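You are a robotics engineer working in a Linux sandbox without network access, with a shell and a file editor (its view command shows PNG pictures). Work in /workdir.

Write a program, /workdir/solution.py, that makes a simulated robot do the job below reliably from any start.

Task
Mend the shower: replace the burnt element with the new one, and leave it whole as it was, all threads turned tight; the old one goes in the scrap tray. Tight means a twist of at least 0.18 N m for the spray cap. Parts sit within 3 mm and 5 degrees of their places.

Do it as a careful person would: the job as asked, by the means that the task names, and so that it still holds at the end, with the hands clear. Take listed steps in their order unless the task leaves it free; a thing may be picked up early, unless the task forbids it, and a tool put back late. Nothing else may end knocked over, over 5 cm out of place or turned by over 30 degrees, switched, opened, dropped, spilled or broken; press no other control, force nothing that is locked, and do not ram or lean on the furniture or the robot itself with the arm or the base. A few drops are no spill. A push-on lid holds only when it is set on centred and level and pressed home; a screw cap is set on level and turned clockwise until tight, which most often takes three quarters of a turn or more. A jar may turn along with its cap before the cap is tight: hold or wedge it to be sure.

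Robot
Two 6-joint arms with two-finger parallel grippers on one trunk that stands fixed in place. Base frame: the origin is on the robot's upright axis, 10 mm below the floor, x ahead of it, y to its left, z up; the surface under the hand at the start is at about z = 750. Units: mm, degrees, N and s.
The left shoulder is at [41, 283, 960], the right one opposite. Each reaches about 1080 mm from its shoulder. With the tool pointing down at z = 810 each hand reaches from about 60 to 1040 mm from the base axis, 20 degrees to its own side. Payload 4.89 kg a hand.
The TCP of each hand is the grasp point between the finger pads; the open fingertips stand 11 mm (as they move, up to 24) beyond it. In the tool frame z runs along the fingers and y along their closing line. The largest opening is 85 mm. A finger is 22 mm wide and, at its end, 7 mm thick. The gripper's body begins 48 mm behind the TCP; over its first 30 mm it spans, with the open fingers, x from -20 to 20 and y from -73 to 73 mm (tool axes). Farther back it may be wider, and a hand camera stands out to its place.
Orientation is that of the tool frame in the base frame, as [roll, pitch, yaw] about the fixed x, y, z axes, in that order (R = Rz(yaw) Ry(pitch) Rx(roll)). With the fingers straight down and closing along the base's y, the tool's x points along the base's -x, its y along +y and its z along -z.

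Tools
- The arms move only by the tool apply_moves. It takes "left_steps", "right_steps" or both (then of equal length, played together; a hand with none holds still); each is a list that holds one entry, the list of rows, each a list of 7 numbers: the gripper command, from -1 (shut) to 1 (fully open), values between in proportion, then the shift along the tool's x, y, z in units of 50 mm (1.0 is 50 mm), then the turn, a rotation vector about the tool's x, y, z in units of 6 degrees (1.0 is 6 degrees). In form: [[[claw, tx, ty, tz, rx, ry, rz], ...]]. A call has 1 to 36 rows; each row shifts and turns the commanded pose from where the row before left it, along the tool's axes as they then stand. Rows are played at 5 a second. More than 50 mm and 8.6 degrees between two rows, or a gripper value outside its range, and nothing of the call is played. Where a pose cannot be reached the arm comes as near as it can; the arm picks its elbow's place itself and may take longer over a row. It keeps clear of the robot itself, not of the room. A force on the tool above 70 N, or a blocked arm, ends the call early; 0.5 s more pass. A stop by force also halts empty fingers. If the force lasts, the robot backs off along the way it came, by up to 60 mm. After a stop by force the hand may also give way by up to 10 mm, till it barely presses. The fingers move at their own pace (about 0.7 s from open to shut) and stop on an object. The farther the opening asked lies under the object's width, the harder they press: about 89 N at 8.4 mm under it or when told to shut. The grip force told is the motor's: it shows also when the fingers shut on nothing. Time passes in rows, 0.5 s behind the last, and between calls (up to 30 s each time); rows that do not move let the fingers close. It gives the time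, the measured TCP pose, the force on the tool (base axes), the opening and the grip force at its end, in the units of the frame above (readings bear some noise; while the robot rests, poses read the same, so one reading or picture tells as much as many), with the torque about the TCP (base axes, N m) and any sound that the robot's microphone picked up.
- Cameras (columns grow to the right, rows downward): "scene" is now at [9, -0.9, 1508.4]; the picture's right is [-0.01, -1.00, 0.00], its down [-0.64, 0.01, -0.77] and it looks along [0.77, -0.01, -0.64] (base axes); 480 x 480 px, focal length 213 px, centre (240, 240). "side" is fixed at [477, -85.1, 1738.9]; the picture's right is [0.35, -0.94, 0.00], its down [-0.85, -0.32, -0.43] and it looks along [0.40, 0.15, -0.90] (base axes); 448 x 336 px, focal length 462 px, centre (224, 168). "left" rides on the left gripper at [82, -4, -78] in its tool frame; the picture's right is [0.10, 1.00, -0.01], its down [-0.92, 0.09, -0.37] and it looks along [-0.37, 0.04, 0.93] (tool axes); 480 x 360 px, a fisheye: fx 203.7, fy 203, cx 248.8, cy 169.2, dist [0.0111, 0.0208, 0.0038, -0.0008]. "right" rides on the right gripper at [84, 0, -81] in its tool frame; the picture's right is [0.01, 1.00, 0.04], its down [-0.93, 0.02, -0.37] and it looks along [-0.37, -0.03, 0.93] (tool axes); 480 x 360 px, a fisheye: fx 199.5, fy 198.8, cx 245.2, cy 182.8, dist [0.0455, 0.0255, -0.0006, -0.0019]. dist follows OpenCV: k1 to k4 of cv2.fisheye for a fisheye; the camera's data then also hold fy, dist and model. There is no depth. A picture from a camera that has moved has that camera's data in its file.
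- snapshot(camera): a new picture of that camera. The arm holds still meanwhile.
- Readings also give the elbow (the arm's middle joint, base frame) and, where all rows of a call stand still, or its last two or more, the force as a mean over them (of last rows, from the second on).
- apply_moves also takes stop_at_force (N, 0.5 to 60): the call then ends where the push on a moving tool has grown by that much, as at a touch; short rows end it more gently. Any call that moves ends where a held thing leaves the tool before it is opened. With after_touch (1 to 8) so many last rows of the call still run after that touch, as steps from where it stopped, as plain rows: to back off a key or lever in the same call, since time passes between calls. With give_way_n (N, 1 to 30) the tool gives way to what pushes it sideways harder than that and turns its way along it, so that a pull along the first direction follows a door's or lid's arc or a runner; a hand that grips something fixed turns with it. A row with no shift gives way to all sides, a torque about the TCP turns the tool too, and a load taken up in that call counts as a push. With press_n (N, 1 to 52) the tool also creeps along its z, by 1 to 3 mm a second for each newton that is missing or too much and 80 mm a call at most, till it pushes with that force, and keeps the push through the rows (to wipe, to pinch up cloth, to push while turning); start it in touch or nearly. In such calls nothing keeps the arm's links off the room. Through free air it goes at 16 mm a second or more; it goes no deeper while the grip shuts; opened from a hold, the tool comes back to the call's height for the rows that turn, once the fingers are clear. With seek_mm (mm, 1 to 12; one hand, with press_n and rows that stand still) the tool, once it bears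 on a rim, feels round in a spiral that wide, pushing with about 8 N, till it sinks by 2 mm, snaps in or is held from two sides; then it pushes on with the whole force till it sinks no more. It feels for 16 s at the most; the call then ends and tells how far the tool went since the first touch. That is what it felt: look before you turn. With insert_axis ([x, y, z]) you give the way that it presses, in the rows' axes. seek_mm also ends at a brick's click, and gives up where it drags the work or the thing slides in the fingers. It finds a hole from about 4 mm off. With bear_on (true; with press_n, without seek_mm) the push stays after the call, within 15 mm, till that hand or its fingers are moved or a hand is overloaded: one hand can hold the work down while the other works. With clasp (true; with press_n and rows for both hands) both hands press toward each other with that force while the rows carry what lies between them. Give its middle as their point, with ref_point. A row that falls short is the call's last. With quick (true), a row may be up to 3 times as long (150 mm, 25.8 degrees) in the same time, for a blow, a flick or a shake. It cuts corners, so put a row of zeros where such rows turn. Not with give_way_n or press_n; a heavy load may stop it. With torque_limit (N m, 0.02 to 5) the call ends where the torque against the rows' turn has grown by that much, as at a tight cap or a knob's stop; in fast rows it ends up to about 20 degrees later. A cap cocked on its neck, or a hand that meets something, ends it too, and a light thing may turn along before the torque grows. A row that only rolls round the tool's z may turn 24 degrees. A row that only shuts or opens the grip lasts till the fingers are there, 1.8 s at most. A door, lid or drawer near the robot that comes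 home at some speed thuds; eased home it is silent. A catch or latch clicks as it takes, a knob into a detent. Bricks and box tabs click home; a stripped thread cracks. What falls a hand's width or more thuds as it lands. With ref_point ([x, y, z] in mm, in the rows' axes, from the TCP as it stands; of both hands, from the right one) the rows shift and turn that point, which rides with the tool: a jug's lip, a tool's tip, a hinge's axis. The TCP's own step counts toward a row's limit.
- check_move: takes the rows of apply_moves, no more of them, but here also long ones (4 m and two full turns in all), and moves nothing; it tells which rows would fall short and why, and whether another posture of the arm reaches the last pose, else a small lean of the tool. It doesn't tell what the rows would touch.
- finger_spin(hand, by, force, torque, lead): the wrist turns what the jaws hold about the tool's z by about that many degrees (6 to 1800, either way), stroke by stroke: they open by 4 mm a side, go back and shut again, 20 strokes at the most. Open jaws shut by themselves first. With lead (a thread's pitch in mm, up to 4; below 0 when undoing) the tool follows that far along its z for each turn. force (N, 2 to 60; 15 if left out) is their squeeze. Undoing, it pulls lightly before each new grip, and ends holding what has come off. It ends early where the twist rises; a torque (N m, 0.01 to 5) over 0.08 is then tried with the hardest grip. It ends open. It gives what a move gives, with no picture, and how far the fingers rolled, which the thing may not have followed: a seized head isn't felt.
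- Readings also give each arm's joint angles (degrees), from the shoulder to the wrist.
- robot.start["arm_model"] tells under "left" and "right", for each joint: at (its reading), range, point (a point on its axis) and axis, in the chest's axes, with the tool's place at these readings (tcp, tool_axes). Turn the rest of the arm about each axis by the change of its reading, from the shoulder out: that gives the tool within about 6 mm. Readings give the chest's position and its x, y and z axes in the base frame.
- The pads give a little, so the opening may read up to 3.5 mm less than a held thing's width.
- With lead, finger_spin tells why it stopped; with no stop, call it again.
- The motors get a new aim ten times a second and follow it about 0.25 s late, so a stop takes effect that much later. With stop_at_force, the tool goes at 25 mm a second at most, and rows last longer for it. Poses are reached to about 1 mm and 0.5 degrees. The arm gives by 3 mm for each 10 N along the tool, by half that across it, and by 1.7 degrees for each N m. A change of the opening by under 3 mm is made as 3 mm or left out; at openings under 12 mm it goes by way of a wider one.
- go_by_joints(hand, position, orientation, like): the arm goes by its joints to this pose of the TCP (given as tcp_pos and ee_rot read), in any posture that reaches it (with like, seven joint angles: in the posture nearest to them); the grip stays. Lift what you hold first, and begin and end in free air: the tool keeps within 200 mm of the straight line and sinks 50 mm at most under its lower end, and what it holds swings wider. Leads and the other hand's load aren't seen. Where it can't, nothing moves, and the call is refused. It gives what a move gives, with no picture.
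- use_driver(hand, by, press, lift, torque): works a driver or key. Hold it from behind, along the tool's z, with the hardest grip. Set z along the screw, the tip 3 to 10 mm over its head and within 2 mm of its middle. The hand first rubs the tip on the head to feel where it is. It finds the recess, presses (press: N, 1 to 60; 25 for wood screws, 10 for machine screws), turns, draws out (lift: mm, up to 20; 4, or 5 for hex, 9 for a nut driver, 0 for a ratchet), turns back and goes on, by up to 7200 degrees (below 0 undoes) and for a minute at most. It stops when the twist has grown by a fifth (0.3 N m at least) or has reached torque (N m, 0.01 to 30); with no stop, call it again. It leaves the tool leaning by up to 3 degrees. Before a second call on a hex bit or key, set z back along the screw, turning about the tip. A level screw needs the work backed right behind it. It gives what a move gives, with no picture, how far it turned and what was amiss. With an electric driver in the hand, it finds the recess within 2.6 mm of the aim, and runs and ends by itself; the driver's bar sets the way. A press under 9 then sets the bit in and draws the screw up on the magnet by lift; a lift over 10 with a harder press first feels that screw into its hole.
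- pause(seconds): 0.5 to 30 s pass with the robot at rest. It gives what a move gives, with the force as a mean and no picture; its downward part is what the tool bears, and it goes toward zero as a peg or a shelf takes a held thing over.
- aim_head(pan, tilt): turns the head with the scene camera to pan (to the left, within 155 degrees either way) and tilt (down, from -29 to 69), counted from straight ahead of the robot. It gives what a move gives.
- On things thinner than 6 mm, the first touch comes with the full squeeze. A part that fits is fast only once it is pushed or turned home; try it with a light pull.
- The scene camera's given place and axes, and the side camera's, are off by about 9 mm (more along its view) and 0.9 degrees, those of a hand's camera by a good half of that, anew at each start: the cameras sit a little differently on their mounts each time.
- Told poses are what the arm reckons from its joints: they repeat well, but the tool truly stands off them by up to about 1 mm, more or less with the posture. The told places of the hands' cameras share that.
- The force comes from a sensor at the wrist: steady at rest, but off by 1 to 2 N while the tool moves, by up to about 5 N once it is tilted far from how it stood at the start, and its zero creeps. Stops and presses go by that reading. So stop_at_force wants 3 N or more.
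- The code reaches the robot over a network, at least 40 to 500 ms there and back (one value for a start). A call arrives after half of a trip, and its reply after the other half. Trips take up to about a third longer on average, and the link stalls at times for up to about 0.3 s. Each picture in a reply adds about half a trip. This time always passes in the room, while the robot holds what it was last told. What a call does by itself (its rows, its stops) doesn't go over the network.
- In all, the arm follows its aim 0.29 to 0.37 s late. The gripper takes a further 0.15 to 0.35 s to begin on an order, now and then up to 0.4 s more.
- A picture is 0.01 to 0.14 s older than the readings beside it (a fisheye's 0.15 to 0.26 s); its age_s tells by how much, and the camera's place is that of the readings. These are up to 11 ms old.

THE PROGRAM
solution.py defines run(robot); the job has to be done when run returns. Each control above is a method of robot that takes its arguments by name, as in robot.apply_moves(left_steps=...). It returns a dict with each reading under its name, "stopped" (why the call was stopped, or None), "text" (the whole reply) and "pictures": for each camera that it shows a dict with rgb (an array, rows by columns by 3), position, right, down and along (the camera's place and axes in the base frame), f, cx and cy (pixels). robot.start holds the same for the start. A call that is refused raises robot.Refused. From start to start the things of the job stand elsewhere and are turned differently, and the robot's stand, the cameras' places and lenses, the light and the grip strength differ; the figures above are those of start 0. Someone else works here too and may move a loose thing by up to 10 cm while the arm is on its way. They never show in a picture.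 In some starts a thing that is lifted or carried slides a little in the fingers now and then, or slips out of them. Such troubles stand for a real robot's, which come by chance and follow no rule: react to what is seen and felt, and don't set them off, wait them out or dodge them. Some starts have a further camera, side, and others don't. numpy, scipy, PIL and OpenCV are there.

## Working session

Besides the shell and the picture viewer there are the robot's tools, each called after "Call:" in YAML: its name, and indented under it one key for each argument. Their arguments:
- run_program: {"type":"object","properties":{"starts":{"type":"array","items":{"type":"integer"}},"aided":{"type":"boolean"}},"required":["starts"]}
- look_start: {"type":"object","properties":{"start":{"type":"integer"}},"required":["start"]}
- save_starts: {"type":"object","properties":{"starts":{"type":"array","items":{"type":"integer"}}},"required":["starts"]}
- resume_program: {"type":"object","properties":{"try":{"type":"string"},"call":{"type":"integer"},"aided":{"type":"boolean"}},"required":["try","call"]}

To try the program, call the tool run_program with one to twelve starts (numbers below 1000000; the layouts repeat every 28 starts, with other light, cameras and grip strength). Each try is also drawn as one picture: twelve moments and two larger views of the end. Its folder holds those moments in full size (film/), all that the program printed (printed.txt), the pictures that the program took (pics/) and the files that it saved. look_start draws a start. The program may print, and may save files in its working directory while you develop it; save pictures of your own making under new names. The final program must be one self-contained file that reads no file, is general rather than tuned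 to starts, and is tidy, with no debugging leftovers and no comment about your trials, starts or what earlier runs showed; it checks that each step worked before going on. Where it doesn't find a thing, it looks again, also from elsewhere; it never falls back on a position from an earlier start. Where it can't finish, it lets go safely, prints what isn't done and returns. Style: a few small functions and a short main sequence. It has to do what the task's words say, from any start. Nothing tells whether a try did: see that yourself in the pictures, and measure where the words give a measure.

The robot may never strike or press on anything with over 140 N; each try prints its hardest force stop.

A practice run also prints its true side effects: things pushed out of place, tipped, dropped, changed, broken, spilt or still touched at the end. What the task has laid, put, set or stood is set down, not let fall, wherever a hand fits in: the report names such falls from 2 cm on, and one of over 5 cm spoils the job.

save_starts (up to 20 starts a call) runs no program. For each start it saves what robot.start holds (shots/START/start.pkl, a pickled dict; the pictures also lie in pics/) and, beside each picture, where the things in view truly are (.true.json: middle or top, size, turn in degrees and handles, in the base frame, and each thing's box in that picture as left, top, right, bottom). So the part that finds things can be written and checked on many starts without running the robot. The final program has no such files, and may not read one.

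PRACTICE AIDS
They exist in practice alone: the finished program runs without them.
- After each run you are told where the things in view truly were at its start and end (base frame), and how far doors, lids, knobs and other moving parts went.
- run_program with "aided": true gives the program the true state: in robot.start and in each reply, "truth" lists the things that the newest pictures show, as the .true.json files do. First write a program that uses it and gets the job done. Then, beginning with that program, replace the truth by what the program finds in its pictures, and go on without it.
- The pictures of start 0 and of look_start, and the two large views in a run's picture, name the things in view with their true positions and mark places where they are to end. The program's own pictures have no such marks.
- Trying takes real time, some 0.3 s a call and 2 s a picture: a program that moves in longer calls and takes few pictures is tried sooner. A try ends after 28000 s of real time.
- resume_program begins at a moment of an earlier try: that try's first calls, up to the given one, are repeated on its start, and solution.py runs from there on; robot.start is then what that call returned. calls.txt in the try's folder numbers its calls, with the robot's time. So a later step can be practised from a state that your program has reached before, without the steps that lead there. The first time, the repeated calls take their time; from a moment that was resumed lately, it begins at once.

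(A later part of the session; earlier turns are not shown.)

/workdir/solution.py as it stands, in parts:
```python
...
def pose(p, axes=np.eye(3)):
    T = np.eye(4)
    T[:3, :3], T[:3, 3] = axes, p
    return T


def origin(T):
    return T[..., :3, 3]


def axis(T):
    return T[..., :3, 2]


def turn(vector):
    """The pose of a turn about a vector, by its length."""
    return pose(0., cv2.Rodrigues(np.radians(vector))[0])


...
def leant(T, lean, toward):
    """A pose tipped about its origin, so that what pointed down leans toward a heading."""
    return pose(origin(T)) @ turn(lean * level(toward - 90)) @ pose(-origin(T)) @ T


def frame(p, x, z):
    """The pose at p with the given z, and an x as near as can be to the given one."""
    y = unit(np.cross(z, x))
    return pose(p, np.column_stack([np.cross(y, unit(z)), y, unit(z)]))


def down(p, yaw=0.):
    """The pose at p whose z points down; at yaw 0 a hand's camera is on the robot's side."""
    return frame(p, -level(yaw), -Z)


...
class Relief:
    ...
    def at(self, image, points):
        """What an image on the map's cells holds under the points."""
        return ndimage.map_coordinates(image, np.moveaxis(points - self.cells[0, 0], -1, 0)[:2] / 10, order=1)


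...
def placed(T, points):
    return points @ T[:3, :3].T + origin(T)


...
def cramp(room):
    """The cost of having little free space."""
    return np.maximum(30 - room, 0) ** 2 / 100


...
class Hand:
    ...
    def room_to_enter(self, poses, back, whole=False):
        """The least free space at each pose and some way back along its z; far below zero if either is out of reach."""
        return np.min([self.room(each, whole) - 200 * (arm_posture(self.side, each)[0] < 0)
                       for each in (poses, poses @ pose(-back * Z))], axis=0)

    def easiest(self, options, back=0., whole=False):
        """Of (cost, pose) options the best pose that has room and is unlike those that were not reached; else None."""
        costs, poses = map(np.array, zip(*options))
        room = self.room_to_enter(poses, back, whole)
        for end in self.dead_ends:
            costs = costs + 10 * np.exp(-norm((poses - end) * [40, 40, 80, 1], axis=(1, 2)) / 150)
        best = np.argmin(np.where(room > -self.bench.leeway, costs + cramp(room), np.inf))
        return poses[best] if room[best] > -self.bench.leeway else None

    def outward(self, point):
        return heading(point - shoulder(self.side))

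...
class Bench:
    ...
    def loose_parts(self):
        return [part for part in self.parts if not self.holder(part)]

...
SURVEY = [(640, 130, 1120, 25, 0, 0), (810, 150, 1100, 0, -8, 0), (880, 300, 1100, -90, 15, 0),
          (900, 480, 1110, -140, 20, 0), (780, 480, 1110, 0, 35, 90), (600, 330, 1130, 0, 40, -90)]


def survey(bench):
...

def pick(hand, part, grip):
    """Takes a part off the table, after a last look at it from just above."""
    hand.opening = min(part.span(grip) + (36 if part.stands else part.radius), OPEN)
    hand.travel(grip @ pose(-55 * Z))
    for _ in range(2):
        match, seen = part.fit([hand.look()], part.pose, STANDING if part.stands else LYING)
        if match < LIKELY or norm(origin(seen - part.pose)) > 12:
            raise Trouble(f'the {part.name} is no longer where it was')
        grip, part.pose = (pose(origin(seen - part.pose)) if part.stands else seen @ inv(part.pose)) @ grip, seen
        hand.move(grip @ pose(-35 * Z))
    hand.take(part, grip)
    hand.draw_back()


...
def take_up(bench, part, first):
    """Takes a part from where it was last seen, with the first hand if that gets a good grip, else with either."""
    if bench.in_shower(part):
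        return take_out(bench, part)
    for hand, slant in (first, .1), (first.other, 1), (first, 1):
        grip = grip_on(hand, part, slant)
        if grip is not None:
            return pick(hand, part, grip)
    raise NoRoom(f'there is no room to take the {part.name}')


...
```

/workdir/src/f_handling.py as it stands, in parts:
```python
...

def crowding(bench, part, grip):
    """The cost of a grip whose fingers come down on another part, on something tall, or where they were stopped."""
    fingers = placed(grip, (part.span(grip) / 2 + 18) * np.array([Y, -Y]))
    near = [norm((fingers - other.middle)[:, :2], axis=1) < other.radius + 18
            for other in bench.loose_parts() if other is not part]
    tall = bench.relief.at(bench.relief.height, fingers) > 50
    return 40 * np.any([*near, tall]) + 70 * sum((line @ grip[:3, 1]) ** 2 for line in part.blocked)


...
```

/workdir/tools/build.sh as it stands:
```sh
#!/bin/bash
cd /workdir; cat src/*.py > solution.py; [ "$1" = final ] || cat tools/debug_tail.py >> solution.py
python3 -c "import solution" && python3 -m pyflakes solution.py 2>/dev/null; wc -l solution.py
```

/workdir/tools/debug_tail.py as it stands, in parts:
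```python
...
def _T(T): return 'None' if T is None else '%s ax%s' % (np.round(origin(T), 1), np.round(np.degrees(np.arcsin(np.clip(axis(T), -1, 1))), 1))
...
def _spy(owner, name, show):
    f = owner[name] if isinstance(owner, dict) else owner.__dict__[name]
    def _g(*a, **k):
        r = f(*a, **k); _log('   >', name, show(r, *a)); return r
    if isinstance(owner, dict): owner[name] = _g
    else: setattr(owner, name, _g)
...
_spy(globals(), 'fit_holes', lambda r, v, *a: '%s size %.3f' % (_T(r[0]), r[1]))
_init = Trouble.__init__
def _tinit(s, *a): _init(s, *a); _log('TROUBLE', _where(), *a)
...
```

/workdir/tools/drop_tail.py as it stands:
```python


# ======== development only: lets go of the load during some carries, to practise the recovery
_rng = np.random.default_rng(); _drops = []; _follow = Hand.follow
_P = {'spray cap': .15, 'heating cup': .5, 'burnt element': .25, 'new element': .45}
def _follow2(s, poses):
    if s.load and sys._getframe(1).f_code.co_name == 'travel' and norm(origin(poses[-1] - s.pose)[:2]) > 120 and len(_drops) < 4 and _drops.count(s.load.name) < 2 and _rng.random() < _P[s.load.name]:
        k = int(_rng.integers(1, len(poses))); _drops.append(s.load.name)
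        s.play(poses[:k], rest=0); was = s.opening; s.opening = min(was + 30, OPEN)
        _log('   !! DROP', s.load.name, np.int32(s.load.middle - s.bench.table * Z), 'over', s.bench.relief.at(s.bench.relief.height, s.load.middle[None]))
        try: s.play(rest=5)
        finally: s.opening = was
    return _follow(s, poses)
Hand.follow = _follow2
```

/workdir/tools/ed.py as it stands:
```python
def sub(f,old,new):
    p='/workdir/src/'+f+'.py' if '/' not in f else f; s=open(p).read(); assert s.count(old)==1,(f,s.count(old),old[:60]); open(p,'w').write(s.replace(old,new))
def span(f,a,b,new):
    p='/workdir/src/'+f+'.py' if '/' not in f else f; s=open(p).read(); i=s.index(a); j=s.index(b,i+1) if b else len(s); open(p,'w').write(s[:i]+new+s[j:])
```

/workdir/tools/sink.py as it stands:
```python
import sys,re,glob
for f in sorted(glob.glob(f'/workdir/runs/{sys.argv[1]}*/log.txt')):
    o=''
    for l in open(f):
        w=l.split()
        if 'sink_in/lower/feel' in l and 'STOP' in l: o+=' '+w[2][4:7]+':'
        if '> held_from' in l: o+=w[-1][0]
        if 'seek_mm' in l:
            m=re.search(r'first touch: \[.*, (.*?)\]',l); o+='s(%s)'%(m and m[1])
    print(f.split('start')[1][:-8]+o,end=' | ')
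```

```bash
cd /workdir && cat > /tmp/p.py <<'E'
import sys; sys.path.insert(0,'tools')
from ed import *
span('f_handling','def crowding(','def pick(','''def grips(part):
    """(cost, pose) for the ways to take a part: standing from above, lying across its waist or else by its ends."""
    if part.stands:
        return [(abs(yaw) / 60, down(origin(part.pose) - part.depth * Z, yaw)) for yaw in range(-170, 180, 10)]
    options, waist = [], origin(part.pose @ pose(part.waist * Z))
    for quarter, lean, toward in itertools.product(range(4), range(0, 40, 4), range(0, 360, 30)):
        T = frame(waist, axis(turn(90 * quarter * Z) @ part.pose), axis(leant(down(waist), lean, toward)))
        if abs(T[2, 1]) < (.1 if quarter % 2 else .35):
            cost = lean / 5 + 10 * abs(T[2, 1]) + T[0, 0] / 2 + (1, AWKWARD + 1, 2, AWKWARD + 1)[quarter]
            options.append((cost, T @ pose(-max(27 - part.radius + abs(T[2, :2]) @ [9, 18], 10) * Z)))
    return options


def crowding(bench, part, grip):
    """The cost of a grip whose fingers come down on another part, on something tall, or where they were stopped."""
    fingers = placed(grip, (part.span(grip) / 2 + 18) * np.array([Y, -Y]))
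    near = [norm((fingers - other.middle)[:, :2], axis=1) < other.radius + 18
            for other in bench.loose_parts() if other is not part]
    tall = bench.relief.at(bench.relief.height, fingers) > 50
    return AWKWARD * (1.4 * np.any([*near, tall]) + 2.4 * sum((line @ grip[:3, 1]) ** 2 for line in part.blocked))


def grip_on(hand, part, slant, limit):
    """The best pose in which to take a part, or None; the slant is how far the hand may hang over a lying part's top."""
    return hand.easiest([(cost + crowding(hand.bench, part, T), T) for cost, T in grips(part)
                         if part.stands or axis(T) @ axis(part.pose) < slant], 55, limit=limit)


''')
sub('f_handling','''"""The best pose in which to take a part, or None; the slant is how far the hand may hang over a lying part's top."""''','''"""The best pose in which to take a part, or None; slant is how far the hand may hang over a lying part's top."""''')
sub('f_handling','''(600, 330, 1130, 0, 40, -90)]
''','''(600, 330, 1130, 0, 40, -90)]
AWKWARD = 30  # the cost from which a grip is only a last resort
''')
span('e_hand','    def easiest(','    def outward(','''    def easiest(self, options, back=0., whole=False, limit=np.inf):
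        """Of (cost, pose) options the best pose that has room and is unlike those that were not reached; else None."""
        costs, poses = map(np.array, zip(*options))
        room = self.room_to_enter(poses, back, whole)
        costs = np.where(room > -self.bench.leeway, costs + cramp(room), np.inf)
        for end in self.dead_ends:
            costs += 10 * np.exp(-norm((poses - end) * [40, 40, 80, 1], axis=(1, 2)) / 150)
        return poses[costs.argmin()] if costs.min() < limit else None

''')
sub('g_job','''    for hand, slant in (first, .1), (first.other, 1), (first, 1):
        grip = grip_on(hand, part, slant)''','''    for limit, (hand, slant) in itertools.product((AWKWARD, np.inf), ((first, .1), (first.other, 1), (first, 1))):
        grip = grip_on(hand, part, slant, limit)''')
sub('/workdir/tools/drop_tail.py','''        k = int(_rng.integers(1, len(poses)));''','''        o = s.bench.relief.at(ndimage.grey_erosion(s.bench.relief.height, 5), origin(poses @ s.hold @ s.load.to_middle))[:-1]; w = 1 + 8. * (o > 20) * (o < 60)
        k = 1 + int(_rng.choice(len(w), p=w / w.sum()));''')
sub('/workdir/tools/debug_tail.py',"_init = Trouble","_spy(globals(), 'grip_on', lambda r, h, p, *a: '%s %s %s span %s' % (h.name, a, _T(r), r is not None and round(p.span(r))))\n_init = Trouble")
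E
python3 /tmp/p.py; sed -i 's/^F=sorted(glob.glob(.rcache.\*.pkl.))/&[::4]/' exp/t_low.py; python3 exp/t_low.py 1 | cut -c1-250; tools/build.sh && cat tools/drop_tail.py >> solution.py && python3 -c "import solution"
```

```text
new cpu 6.7 [('27', "NoRoom('there is no room to set the burnt element down')"), ('29', "NoRoom('there is no room to set the burnt element down')"), ('37', "NoRoom('there is no room to set the burnt element down')"), ('76', "NoRoom('there is no room 
  spray cap path 810 >100: 446 >150: 227 >220: 0 room [ 1.  1. 11.] slack 1
  heating cup path 815 >100: 434 >150: 182 >220: 0 room [ 8.  8. 15.] slack 4
  burnt element path 324 >100: 123 >150: 2 >220: 0 room [13. 15. 15.] slack 1
  new element path 729 >100: 257 >150: 41 >220: 10 room [ 7. 18. 22.] slack 2
1731 solution.py
```

Call:
run_program:
  starts: [136,60,32,53,25,46,49,55,78,86,29,104]
  aided: true

```text
start 136: the program ran to its end; ended at 1322 s after 536 calls; force stops 0; side effects: es new on the floor; picture: runs/041_start136/film.png
truly, at the start (base frame, mm): new element middle [787.0, -444.0, 762.0], turned -165.0 degrees; spray cap middle [885.0, -262.0, 858.0], turned -103.0 degrees; scrap top [937.0, 15.0, 752.0], turned -115.0 degrees; hair cream tub middle [696.0, -182.0, 824.0], turned 136.0 degrees
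truly, at the end (base frame, mm): heating cup middle [722.0, -571.0, 778.0], turned -105.0 degrees; new element middle [384.0, 290.0, 22.0], turned -113.0 degrees; spray cap middle [629.0, -531.0, 781.0], turned 17.0 degrees; burnt element middle [938.0, 18.0, 766.0], turned -131.0 degrees; scrap top [937.0, 15.0, 753.0], turned -115.0 degrees
Trying to lift the heating cup off: the heating cup slipped out of the fingers.
Trying to plug the new element in: the new element is no longer where it was.
Trying to plug the new element in: the new element slipped out of the fingers.
Trying to plug the new element in: the new element was not found.
Not done: plug the new element in, put the heating cup back, screw the spray cap on, turn the spray cap tight
calls 536 real 1027 s cpu 91 s

start 60: the program ran to its end; ended at 1878 s after 691 calls; force stops 0; side effects: es cup on the floor; picture: runs/041_start60/film.png
truly, at the start (base frame, mm): new element middle [814.0, -219.0, 744.0], turned -162.0 degrees; spray cap middle [851.0, 36.0, 829.0], turned -87.0 degrees; scrap top [813.0, 313.0, 737.0], turned -89.0 degrees; hand torch middle [646.0, 128.0, 816.0], turned 102.0 degrees; hand soap bottle middle [665.0, -311.0, 860.0], turned -98.0 degrees; hair cream tub middle [681.0, -99.0, 808.0], turned 177.0 degrees; scrap tray middle [813.0, 313.0, 748.0], turned -89.0 degrees
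truly, at the end (base frame, mm): new element middle [851.0, 36.0, 819.0], turned -86.0 degrees; spray cap middle [599.0, 310.0, 762.0], turned 157.0 degrees; burnt element middle [808.0, 314.0, 748.0], turned 68.0 degrees; scrap top [813.0, 313.0, 737.0], turned -89.0 degrees; hand soap bottle middle [665.0, -311.0, 860.0], turned -98.0 degrees
Trying to plug the new element in: the new element is no longer where it was.
Trying to put the heating cup back: the new element came loose under the cup.
Trying to put the heating cup back: the heating cup slipped out of the fingers.
Trying to put the heating cup back: the heating cup was not found.
Not done: put the heating cup back, screw the spray cap on, turn the spray cap tight
calls 691 real 1414 s cpu 97 s

start 32: the program ran to its end; ended at 1070 s after 424 calls; force stops 0; side effects: none; picture: runs/041_start32/film.png
truly, at the start (base frame, mm): new element middle [815.0, -209.0, 744.0], turned -85.0 degrees; spray cap middle [851.0, 36.0, 829.0], turned -87.0 degrees; scrap top [813.0, 313.0, 737.0], turned -89.0 degrees; hand soap bottle middle [665.0, -311.0, 860.0], turned -98.0 degrees; cotton pad pack middle [676.0, 64.0, 825.0], turned 145.0 degrees
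truly, at the end (base frame, mm): new element middle [851.0, 36.0, 818.0], turned 91.0 degrees; spray cap middle [851.0, 36.0, 829.0], turned -33.0 degrees; burnt element middle [799.0, 311.0, 748.0], turned 107.0 degrees; scrap top [813.0, 313.0, 737.0], turned -89.0 degrees; hand soap bottle middle [665.0, -311.0, 860.0], turned -98.0 degrees
Trying to plug the new element in: the new element slipped out of the fingers.
Trying to plug the new element in: the new element is no longer where it was.
Trying to plug the new element in: the new element slipped out of the fingers.
Trying to plug the new element in: there is no room to take the new element.
Trying to plug the new element in: there is no room to take the new element.
Trying to plug the new element in: there is no room to take the new element.
Trying to plug the new element in: there is no room to take the new element.
Trying to plug the new element in: there is no room to take the new element.
The shower is mended.
calls 424 real 958 s cpu 60 s

start 53: the program ran to its end; ended at 1083 s after 459 calls; force stops 0; side effects: none; picture: runs/041_start53/film.png
truly, at the start (base frame, mm): new element middle [765.0, -380.0, 743.0], turned 112.0 degrees; spray cap middle [838.0, -166.0, 839.0], turned -96.0 degrees; scrap top [852.0, 93.0, 734.0], turned -87.0 degrees; hair cream tub middle [619.0, -536.0, 806.0], turned -57.0 degrees
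truly, at the end (base frame, mm): heating cup middle [838.0, -166.0, 835.0], turned 172.0 degrees; new element middle [838.0, -166.0, 826.0], turned 83.0 degrees; spray cap middle [838.0, -166.0, 839.0], turned 95.0 degrees; burnt element middle [852.0, 101.0, 747.0], turned -93.0 degrees; scrap top [854.0, 93.0, 734.0], turned -88.0 degrees; hair cream tub middle [619.0, -536.0, 806.0], turned -57.0 degrees
Trying to lift the heating cup off: the heating cup slipped out of the fingers.
Trying to lift the heating cup off: the heating cup slipped out of the fingers.
Trying to pull the burnt element out and lay it in the scrap tray: the burnt element slipped out of the fingers.
Trying to plug the new element in: the new element slipped out of the fingers.
Trying to screw the spray cap on: the spray cap is no longer where it was.
Trying to screw the spray cap on: there is no room to take the spray cap.
Trying to screw the spray cap on: there is no room to take the spray cap.
The shower is mended.
calls 459 real 984 s cpu 66 s

start 25: the program ran to its end; ended at 812 s after 332 calls; force stops 0; side effects: none; picture: runs/041_start25/film.png
truly, at the start (base frame, mm): new element middle [764.0, -333.0, 743.0], turned -85.0 degrees; spray cap middle [838.0, -166.0, 839.0], turned -96.0 degrees; scrap top [852.0, 94.0, 734.0], turned -87.0 degrees; hair cream tub middle [649.0, -496.0, 806.0], turned -57.0 degrees
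truly, at the end (base frame, mm): heating cup middle [630.0, -80.0, 759.0], turned -97.0 degrees; new element middle [764.0, -333.0, 743.0], turned -85.0 degrees; spray cap middle [601.0, -230.0, 763.0], turned 23.0 degrees; burnt element middle [839.0, 95.0, 747.0], turned 71.0 degrees; scrap top [852.0, 94.0, 734.0], turned -87.0 degrees; hair cream tub middle [649.0, -496.0, 806.0], turned -57.0 degrees
Trying to plug the new element in: the fingers did not get around the new element.
Trying to plug the new element in: the fingers did not get around the new element.
Trying to plug the new element in: the fingers did not get around the new element.
Trying to plug the new element in: the fingers did not get around the new element.
Trying to plug the new element in: the fingers did not get around the new element.
Trying to plug the new element in: the fingers did not get around the new element.
Trying to plug the new element in: the fingers did not get around the new element.
Trying to plug the new element in: the fingers did not get around the new element.
Trying to plug the new element in: the fingers did not get around the new element.
Trying to plug the new element in: the fingers did not get around the new element.
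Not done: plug the new element in, put the heating cup back, screw the spray cap on, turn the spray cap tight
calls 332 real 709 s cpu 42 s

start 46: the program ran to its end; ended at 1267 s after 491 calls; force stops 0; side effects: es cup on the floor; picture: runs/041_start46/film.png
truly, at the start (base frame, mm): new element middle [757.0, 58.0, 755.0], turned 165.0 degrees; spray cap middle [830.0, 129.0, 843.0], turned 83.0 degrees; scrap top [748.0, 408.0, 747.0], turned -75.0 degrees; glued pipe middle [601.0, 272.0, 798.0], turned -81.0 degrees; scrap tray middle [748.0, 408.0, 757.0], turned -75.0 degrees; wooden block middle [842.0, -125.0, 752.0], turned -73.0 degrees
truly, at the end (base frame, mm): heating cup middle [494.0, 154.0, 21.0], turned -6.0 degrees; new element middle [757.0, 58.0, 755.0], turned 165.0 degrees; spray cap middle [510.0, 460.0, 773.0], turned 83.0 degrees; burnt element middle [830.0, 129.0, 831.0], turned -76.0 degrees; scrap top [748.0, 408.0, 747.0], turned -75.0 degrees; glued pipe middle [601.0, 272.0, 798.0], turned -81.0 degrees
Trying to lift the heating cup off: the heating cup slipped out of the fingers.
Trying to lift the heating cup off: the heating cup was not found.
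Not done: lift the heating cup off, pull the burnt element out and lay it in the scrap tray, find the socket's holes, plug the new element in, put the heating cup back, screw the spray cap on, turn the spray cap tight
calls 491 real 977 s cpu 82 s

start 49: the program ran to its end; ended at 1052 s after 458 calls; force stops 0; side effects: none; picture: runs/041_start49/film.png
truly, at the start (base frame, mm): new element middle [875.0, -392.0, 744.0], turned -47.0 degrees; spray cap middle [885.0, -190.0, 831.0], turned -99.0 degrees; scrap top [936.0, 72.0, 736.0], turned -114.0 degrees; cotton pad pack middle [699.0, -76.0, 824.0], turned 47.0 degrees; wooden block middle [858.0, -465.0, 741.0], turned -124.0 degrees; glued pipe middle [924.0, -595.0, 787.0], turned -156.0 degrees
truly, at the end (base frame, mm): heating cup middle [885.0, -191.0, 827.0], turned 76.0 degrees; new element middle [885.0, -190.0, 820.0], turned 81.0 degrees; spray cap middle [885.0, -190.0, 831.0], turned -28.0 degrees; burnt element middle [934.0, 64.0, 748.0], turned 170.0 degrees; scrap top [936.0, 72.0, 736.0], turned -114.0 degrees
Trying to lift the heating cup off: the heating cup slipped out of the fingers.
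Trying to plug the new element in: the new element slipped out of the fingers.
Trying to plug the new element in: the new element slipped out of the fingers.
The shower is mended.
calls 458 real 1002 s cpu 61 s

start 55: the program ran to its end; ended at 984 s after 371 calls; force stops 0; side effects: none; picture: runs/041_start55/film.png
truly, at the start (base frame, mm): new element middle [816.0, -355.0, 742.0], turned 102.0 degrees; spray cap middle [827.0, -102.0, 829.0], turned 147.0 degrees; scrap top [862.0, 185.0, 735.0], turned -76.0 degrees; spray bottle middle [676.0, -4.0, 866.0], turned -146.0 degrees; dish soap bottle middle [646.0, -198.0, 828.0], turned 32.0 degrees; cotton pad pack middle [821.0, 446.0, 823.0], turned 27.0 degrees
truly, at the end (base frame, mm): new element middle [827.0, -102.0, 816.0], turned -95.0 degrees; spray cap middle [827.0, -102.0, 827.0], turned 2.0 degrees; burnt element middle [867.0, 185.0, 747.0], turned -92.0 degrees; scrap top [862.0, 185.0, 735.0], turned -76.0 degrees
Trying to plug the new element in: the new element slipped out of the fingers.
Trying to plug the new element in: the new element slipped out of the fingers.
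The shower is mended.
calls 371 real 871 s cpu 52 s

start 78: the program ran to its end; ended at 1012 s after 418 calls; force stops 0; side effects: none; picture: runs/041_start78/film.png
truly, at the start (base frame, mm): new element middle [733.0, -203.0, 757.0], turned 164.0 degrees; spray cap middle [832.0, -25.0, 853.0], turned -91.0 degrees; scrap top [850.0, 220.0, 747.0], turned -78.0 degrees; hand torch middle [656.0, 203.0, 827.0], turned -71.0 degrees; cotton pad pack middle [694.0, 20.0, 836.0], turned 81.0 degrees; wooden block middle [809.0, -258.0, 754.0], turned -97.0 degrees; spray bottle middle [719.0, 432.0, 878.0], turned -74.0 degrees
truly, at the end (base frame, mm): heating cup middle [831.0, -25.0, 849.0], turned -74.0 degrees; new element middle [832.0, -25.0, 841.0], turned 91.0 degrees; spray cap middle [832.0, -25.0, 853.0], turned -55.0 degrees; burnt element middle [858.0, 217.0, 761.0], turned 56.0 degrees; scrap top [851.0, 220.0, 747.0], turned -78.0 degrees; spray bottle middle [719.0, 432.0, 878.0], turned -74.0 degrees; hand torch middle [656.0, 203.0, 827.0], turned -71.0 degrees
Trying to lift the heating cup off: the heating cup slipped out of the fingers.
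Trying to plug the new element in: the new element is no longer where it was.
Trying to put the heating cup back: the heating cup slipped out of the fingers.
The shower is mended.
calls 418 real 952 s cpu 56 s

start 86: the program ran to its end; ended at 1614 s after 701 calls; force stops 0; side effects: none; picture: runs/041_start86/film.png
truly, at the start (base frame, mm): new element middle [759.0, -201.0, 749.0], turned -154.0 degrees; spray cap middle [851.0, -123.0, 846.0], turned 25.0 degrees; scrap top [802.0, 158.0, 740.0], turned -88.0 degrees; glued pipe middle [698.0, -63.0, 790.0], turned 29.0 degrees
truly, at the end (base frame, mm): heating cup middle [852.0, -123.0, 841.0], turned -140.0 degrees; new element middle [851.0, -123.0, 833.0], turned 97.0 degrees; spray cap middle [851.0, -123.0, 845.0], turned -8.0 degrees; burnt element middle [817.0, 220.0, 753.0], turned -88.0 degrees; scrap top [803.0, 164.0, 740.0], turned -87.0 degrees
Trying to plug the new element in: the new element slipped out of the fingers.
Trying to plug the new element in: the new element slipped out of the fingers.
Trying to plug the new element in: the fingers did not get around the new element.
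Trying to plug the new element in: the new element slipped out of the fingers.
Trying to plug the new element in: the new element slipped out of the fingers.
Trying to put the heating cup back: the heating cup slipped out of the fingers.
Trying to put the heating cup back: the heating cup slipped out of the fingers.
The shower is mended.
calls 701 real 1445 s cpu 89 s

start 29: the program ran to its end; ended at 1518 s after 538 calls; force stops 0; side effects: none; picture: runs/041_start29/film.png
truly, at the start (base frame, mm): new element middle [918.0, -390.0, 749.0], turned -164.0 degrees; spray cap middle [850.0, -167.0, 837.0], turned 74.0 degrees; scrap top [909.0, 98.0, 741.0], turned -99.0 degrees; wooden block middle [768.0, -427.0, 747.0], turned -48.0 degrees
truly, at the end (base frame, mm): heating cup middle [600.0, -531.0, 763.0], turned -100.0 degrees; new element middle [920.0, -371.0, 764.0], turned -93.0 degrees; spray cap middle [600.0, -350.0, 767.0], turned 76.0 degrees; burnt element middle [912.0, 99.0, 753.0], turned 70.0 degrees; scrap top [909.0, 98.0, 741.0], turned -99.0 degrees
Trying to plug the new element in: the new element slipped out of the fingers.
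Trying to plug the new element in: the new element is no longer where it was.
Trying to plug the new element in: the new element is no longer where it was.
Trying to plug the new element in: the new element slipped out of the fingers.
Trying to plug the new element in: the new element was not found.
Not done: plug the new element in, put the heating cup back, screw the spray cap on, turn the spray cap tight
calls 538 real 1140 s cpu 91 s

start 104: the program ran to its end; ended at 944 s after 453 calls; force stops 0; side effects: none; picture: runs/041_start104/film.png
truly, at the start (base frame, mm): new element middle [960.0, -316.0, 761.0], turned -64.0 degrees; spray cap middle [883.0, -93.0, 856.0], turned 18.0 degrees; scrap top [893.0, 170.0, 752.0], turned -106.0 degrees; glued pipe middle [669.0, 206.0, 803.0], turned 153.0 degrees; hand soap bottle middle [725.0, -45.0, 875.0], turned -154.0 degrees
truly, at the end (base frame, mm): heating cup middle [770.0, -88.0, 767.0], turned -60.0 degrees; new element middle [883.0, -93.0, 843.0], turned -98.0 degrees; spray cap middle [763.0, -183.0, 780.0], turned -151.0 degrees; burnt element middle [892.0, 173.0, 765.0], turned 89.0 degrees; scrap top [893.0, 171.0, 752.0], turned -106.0 degrees
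Trying to unscrew the spray cap: the spray cap slipped out of the fingers.
Trying to pull the burnt element out and lay it in the scrap tray: the burnt element slipped out of the fingers.
Trying to put the heating cup back: the heating cup slipped out of the fingers.
Trying to put the heating cup back: there is no room to take the heating cup.
Trying to put the heating cup back: there is no room to take the heating cup.
Trying to put the heating cup back: there is no room to take the heating cup.
Trying to put the heating cup back: the fingers did not get around the heating cup.
Trying to put the heating cup back: the fingers did not get around the heating cup.
Trying to put the heating cup back: the fingers did not get around the heating cup.
Trying to put the heating cup back: the fingers did not get around the heating cup.
Trying to put the heating cup back: the fingers did not get around the heating cup.
Trying to put the heating cup back: the fingers did not get around the heating cup.
Not done: put the heating cup back, screw the spray cap on, turn the spray cap tight
calls 453 real 824 s cpu 62 s
```

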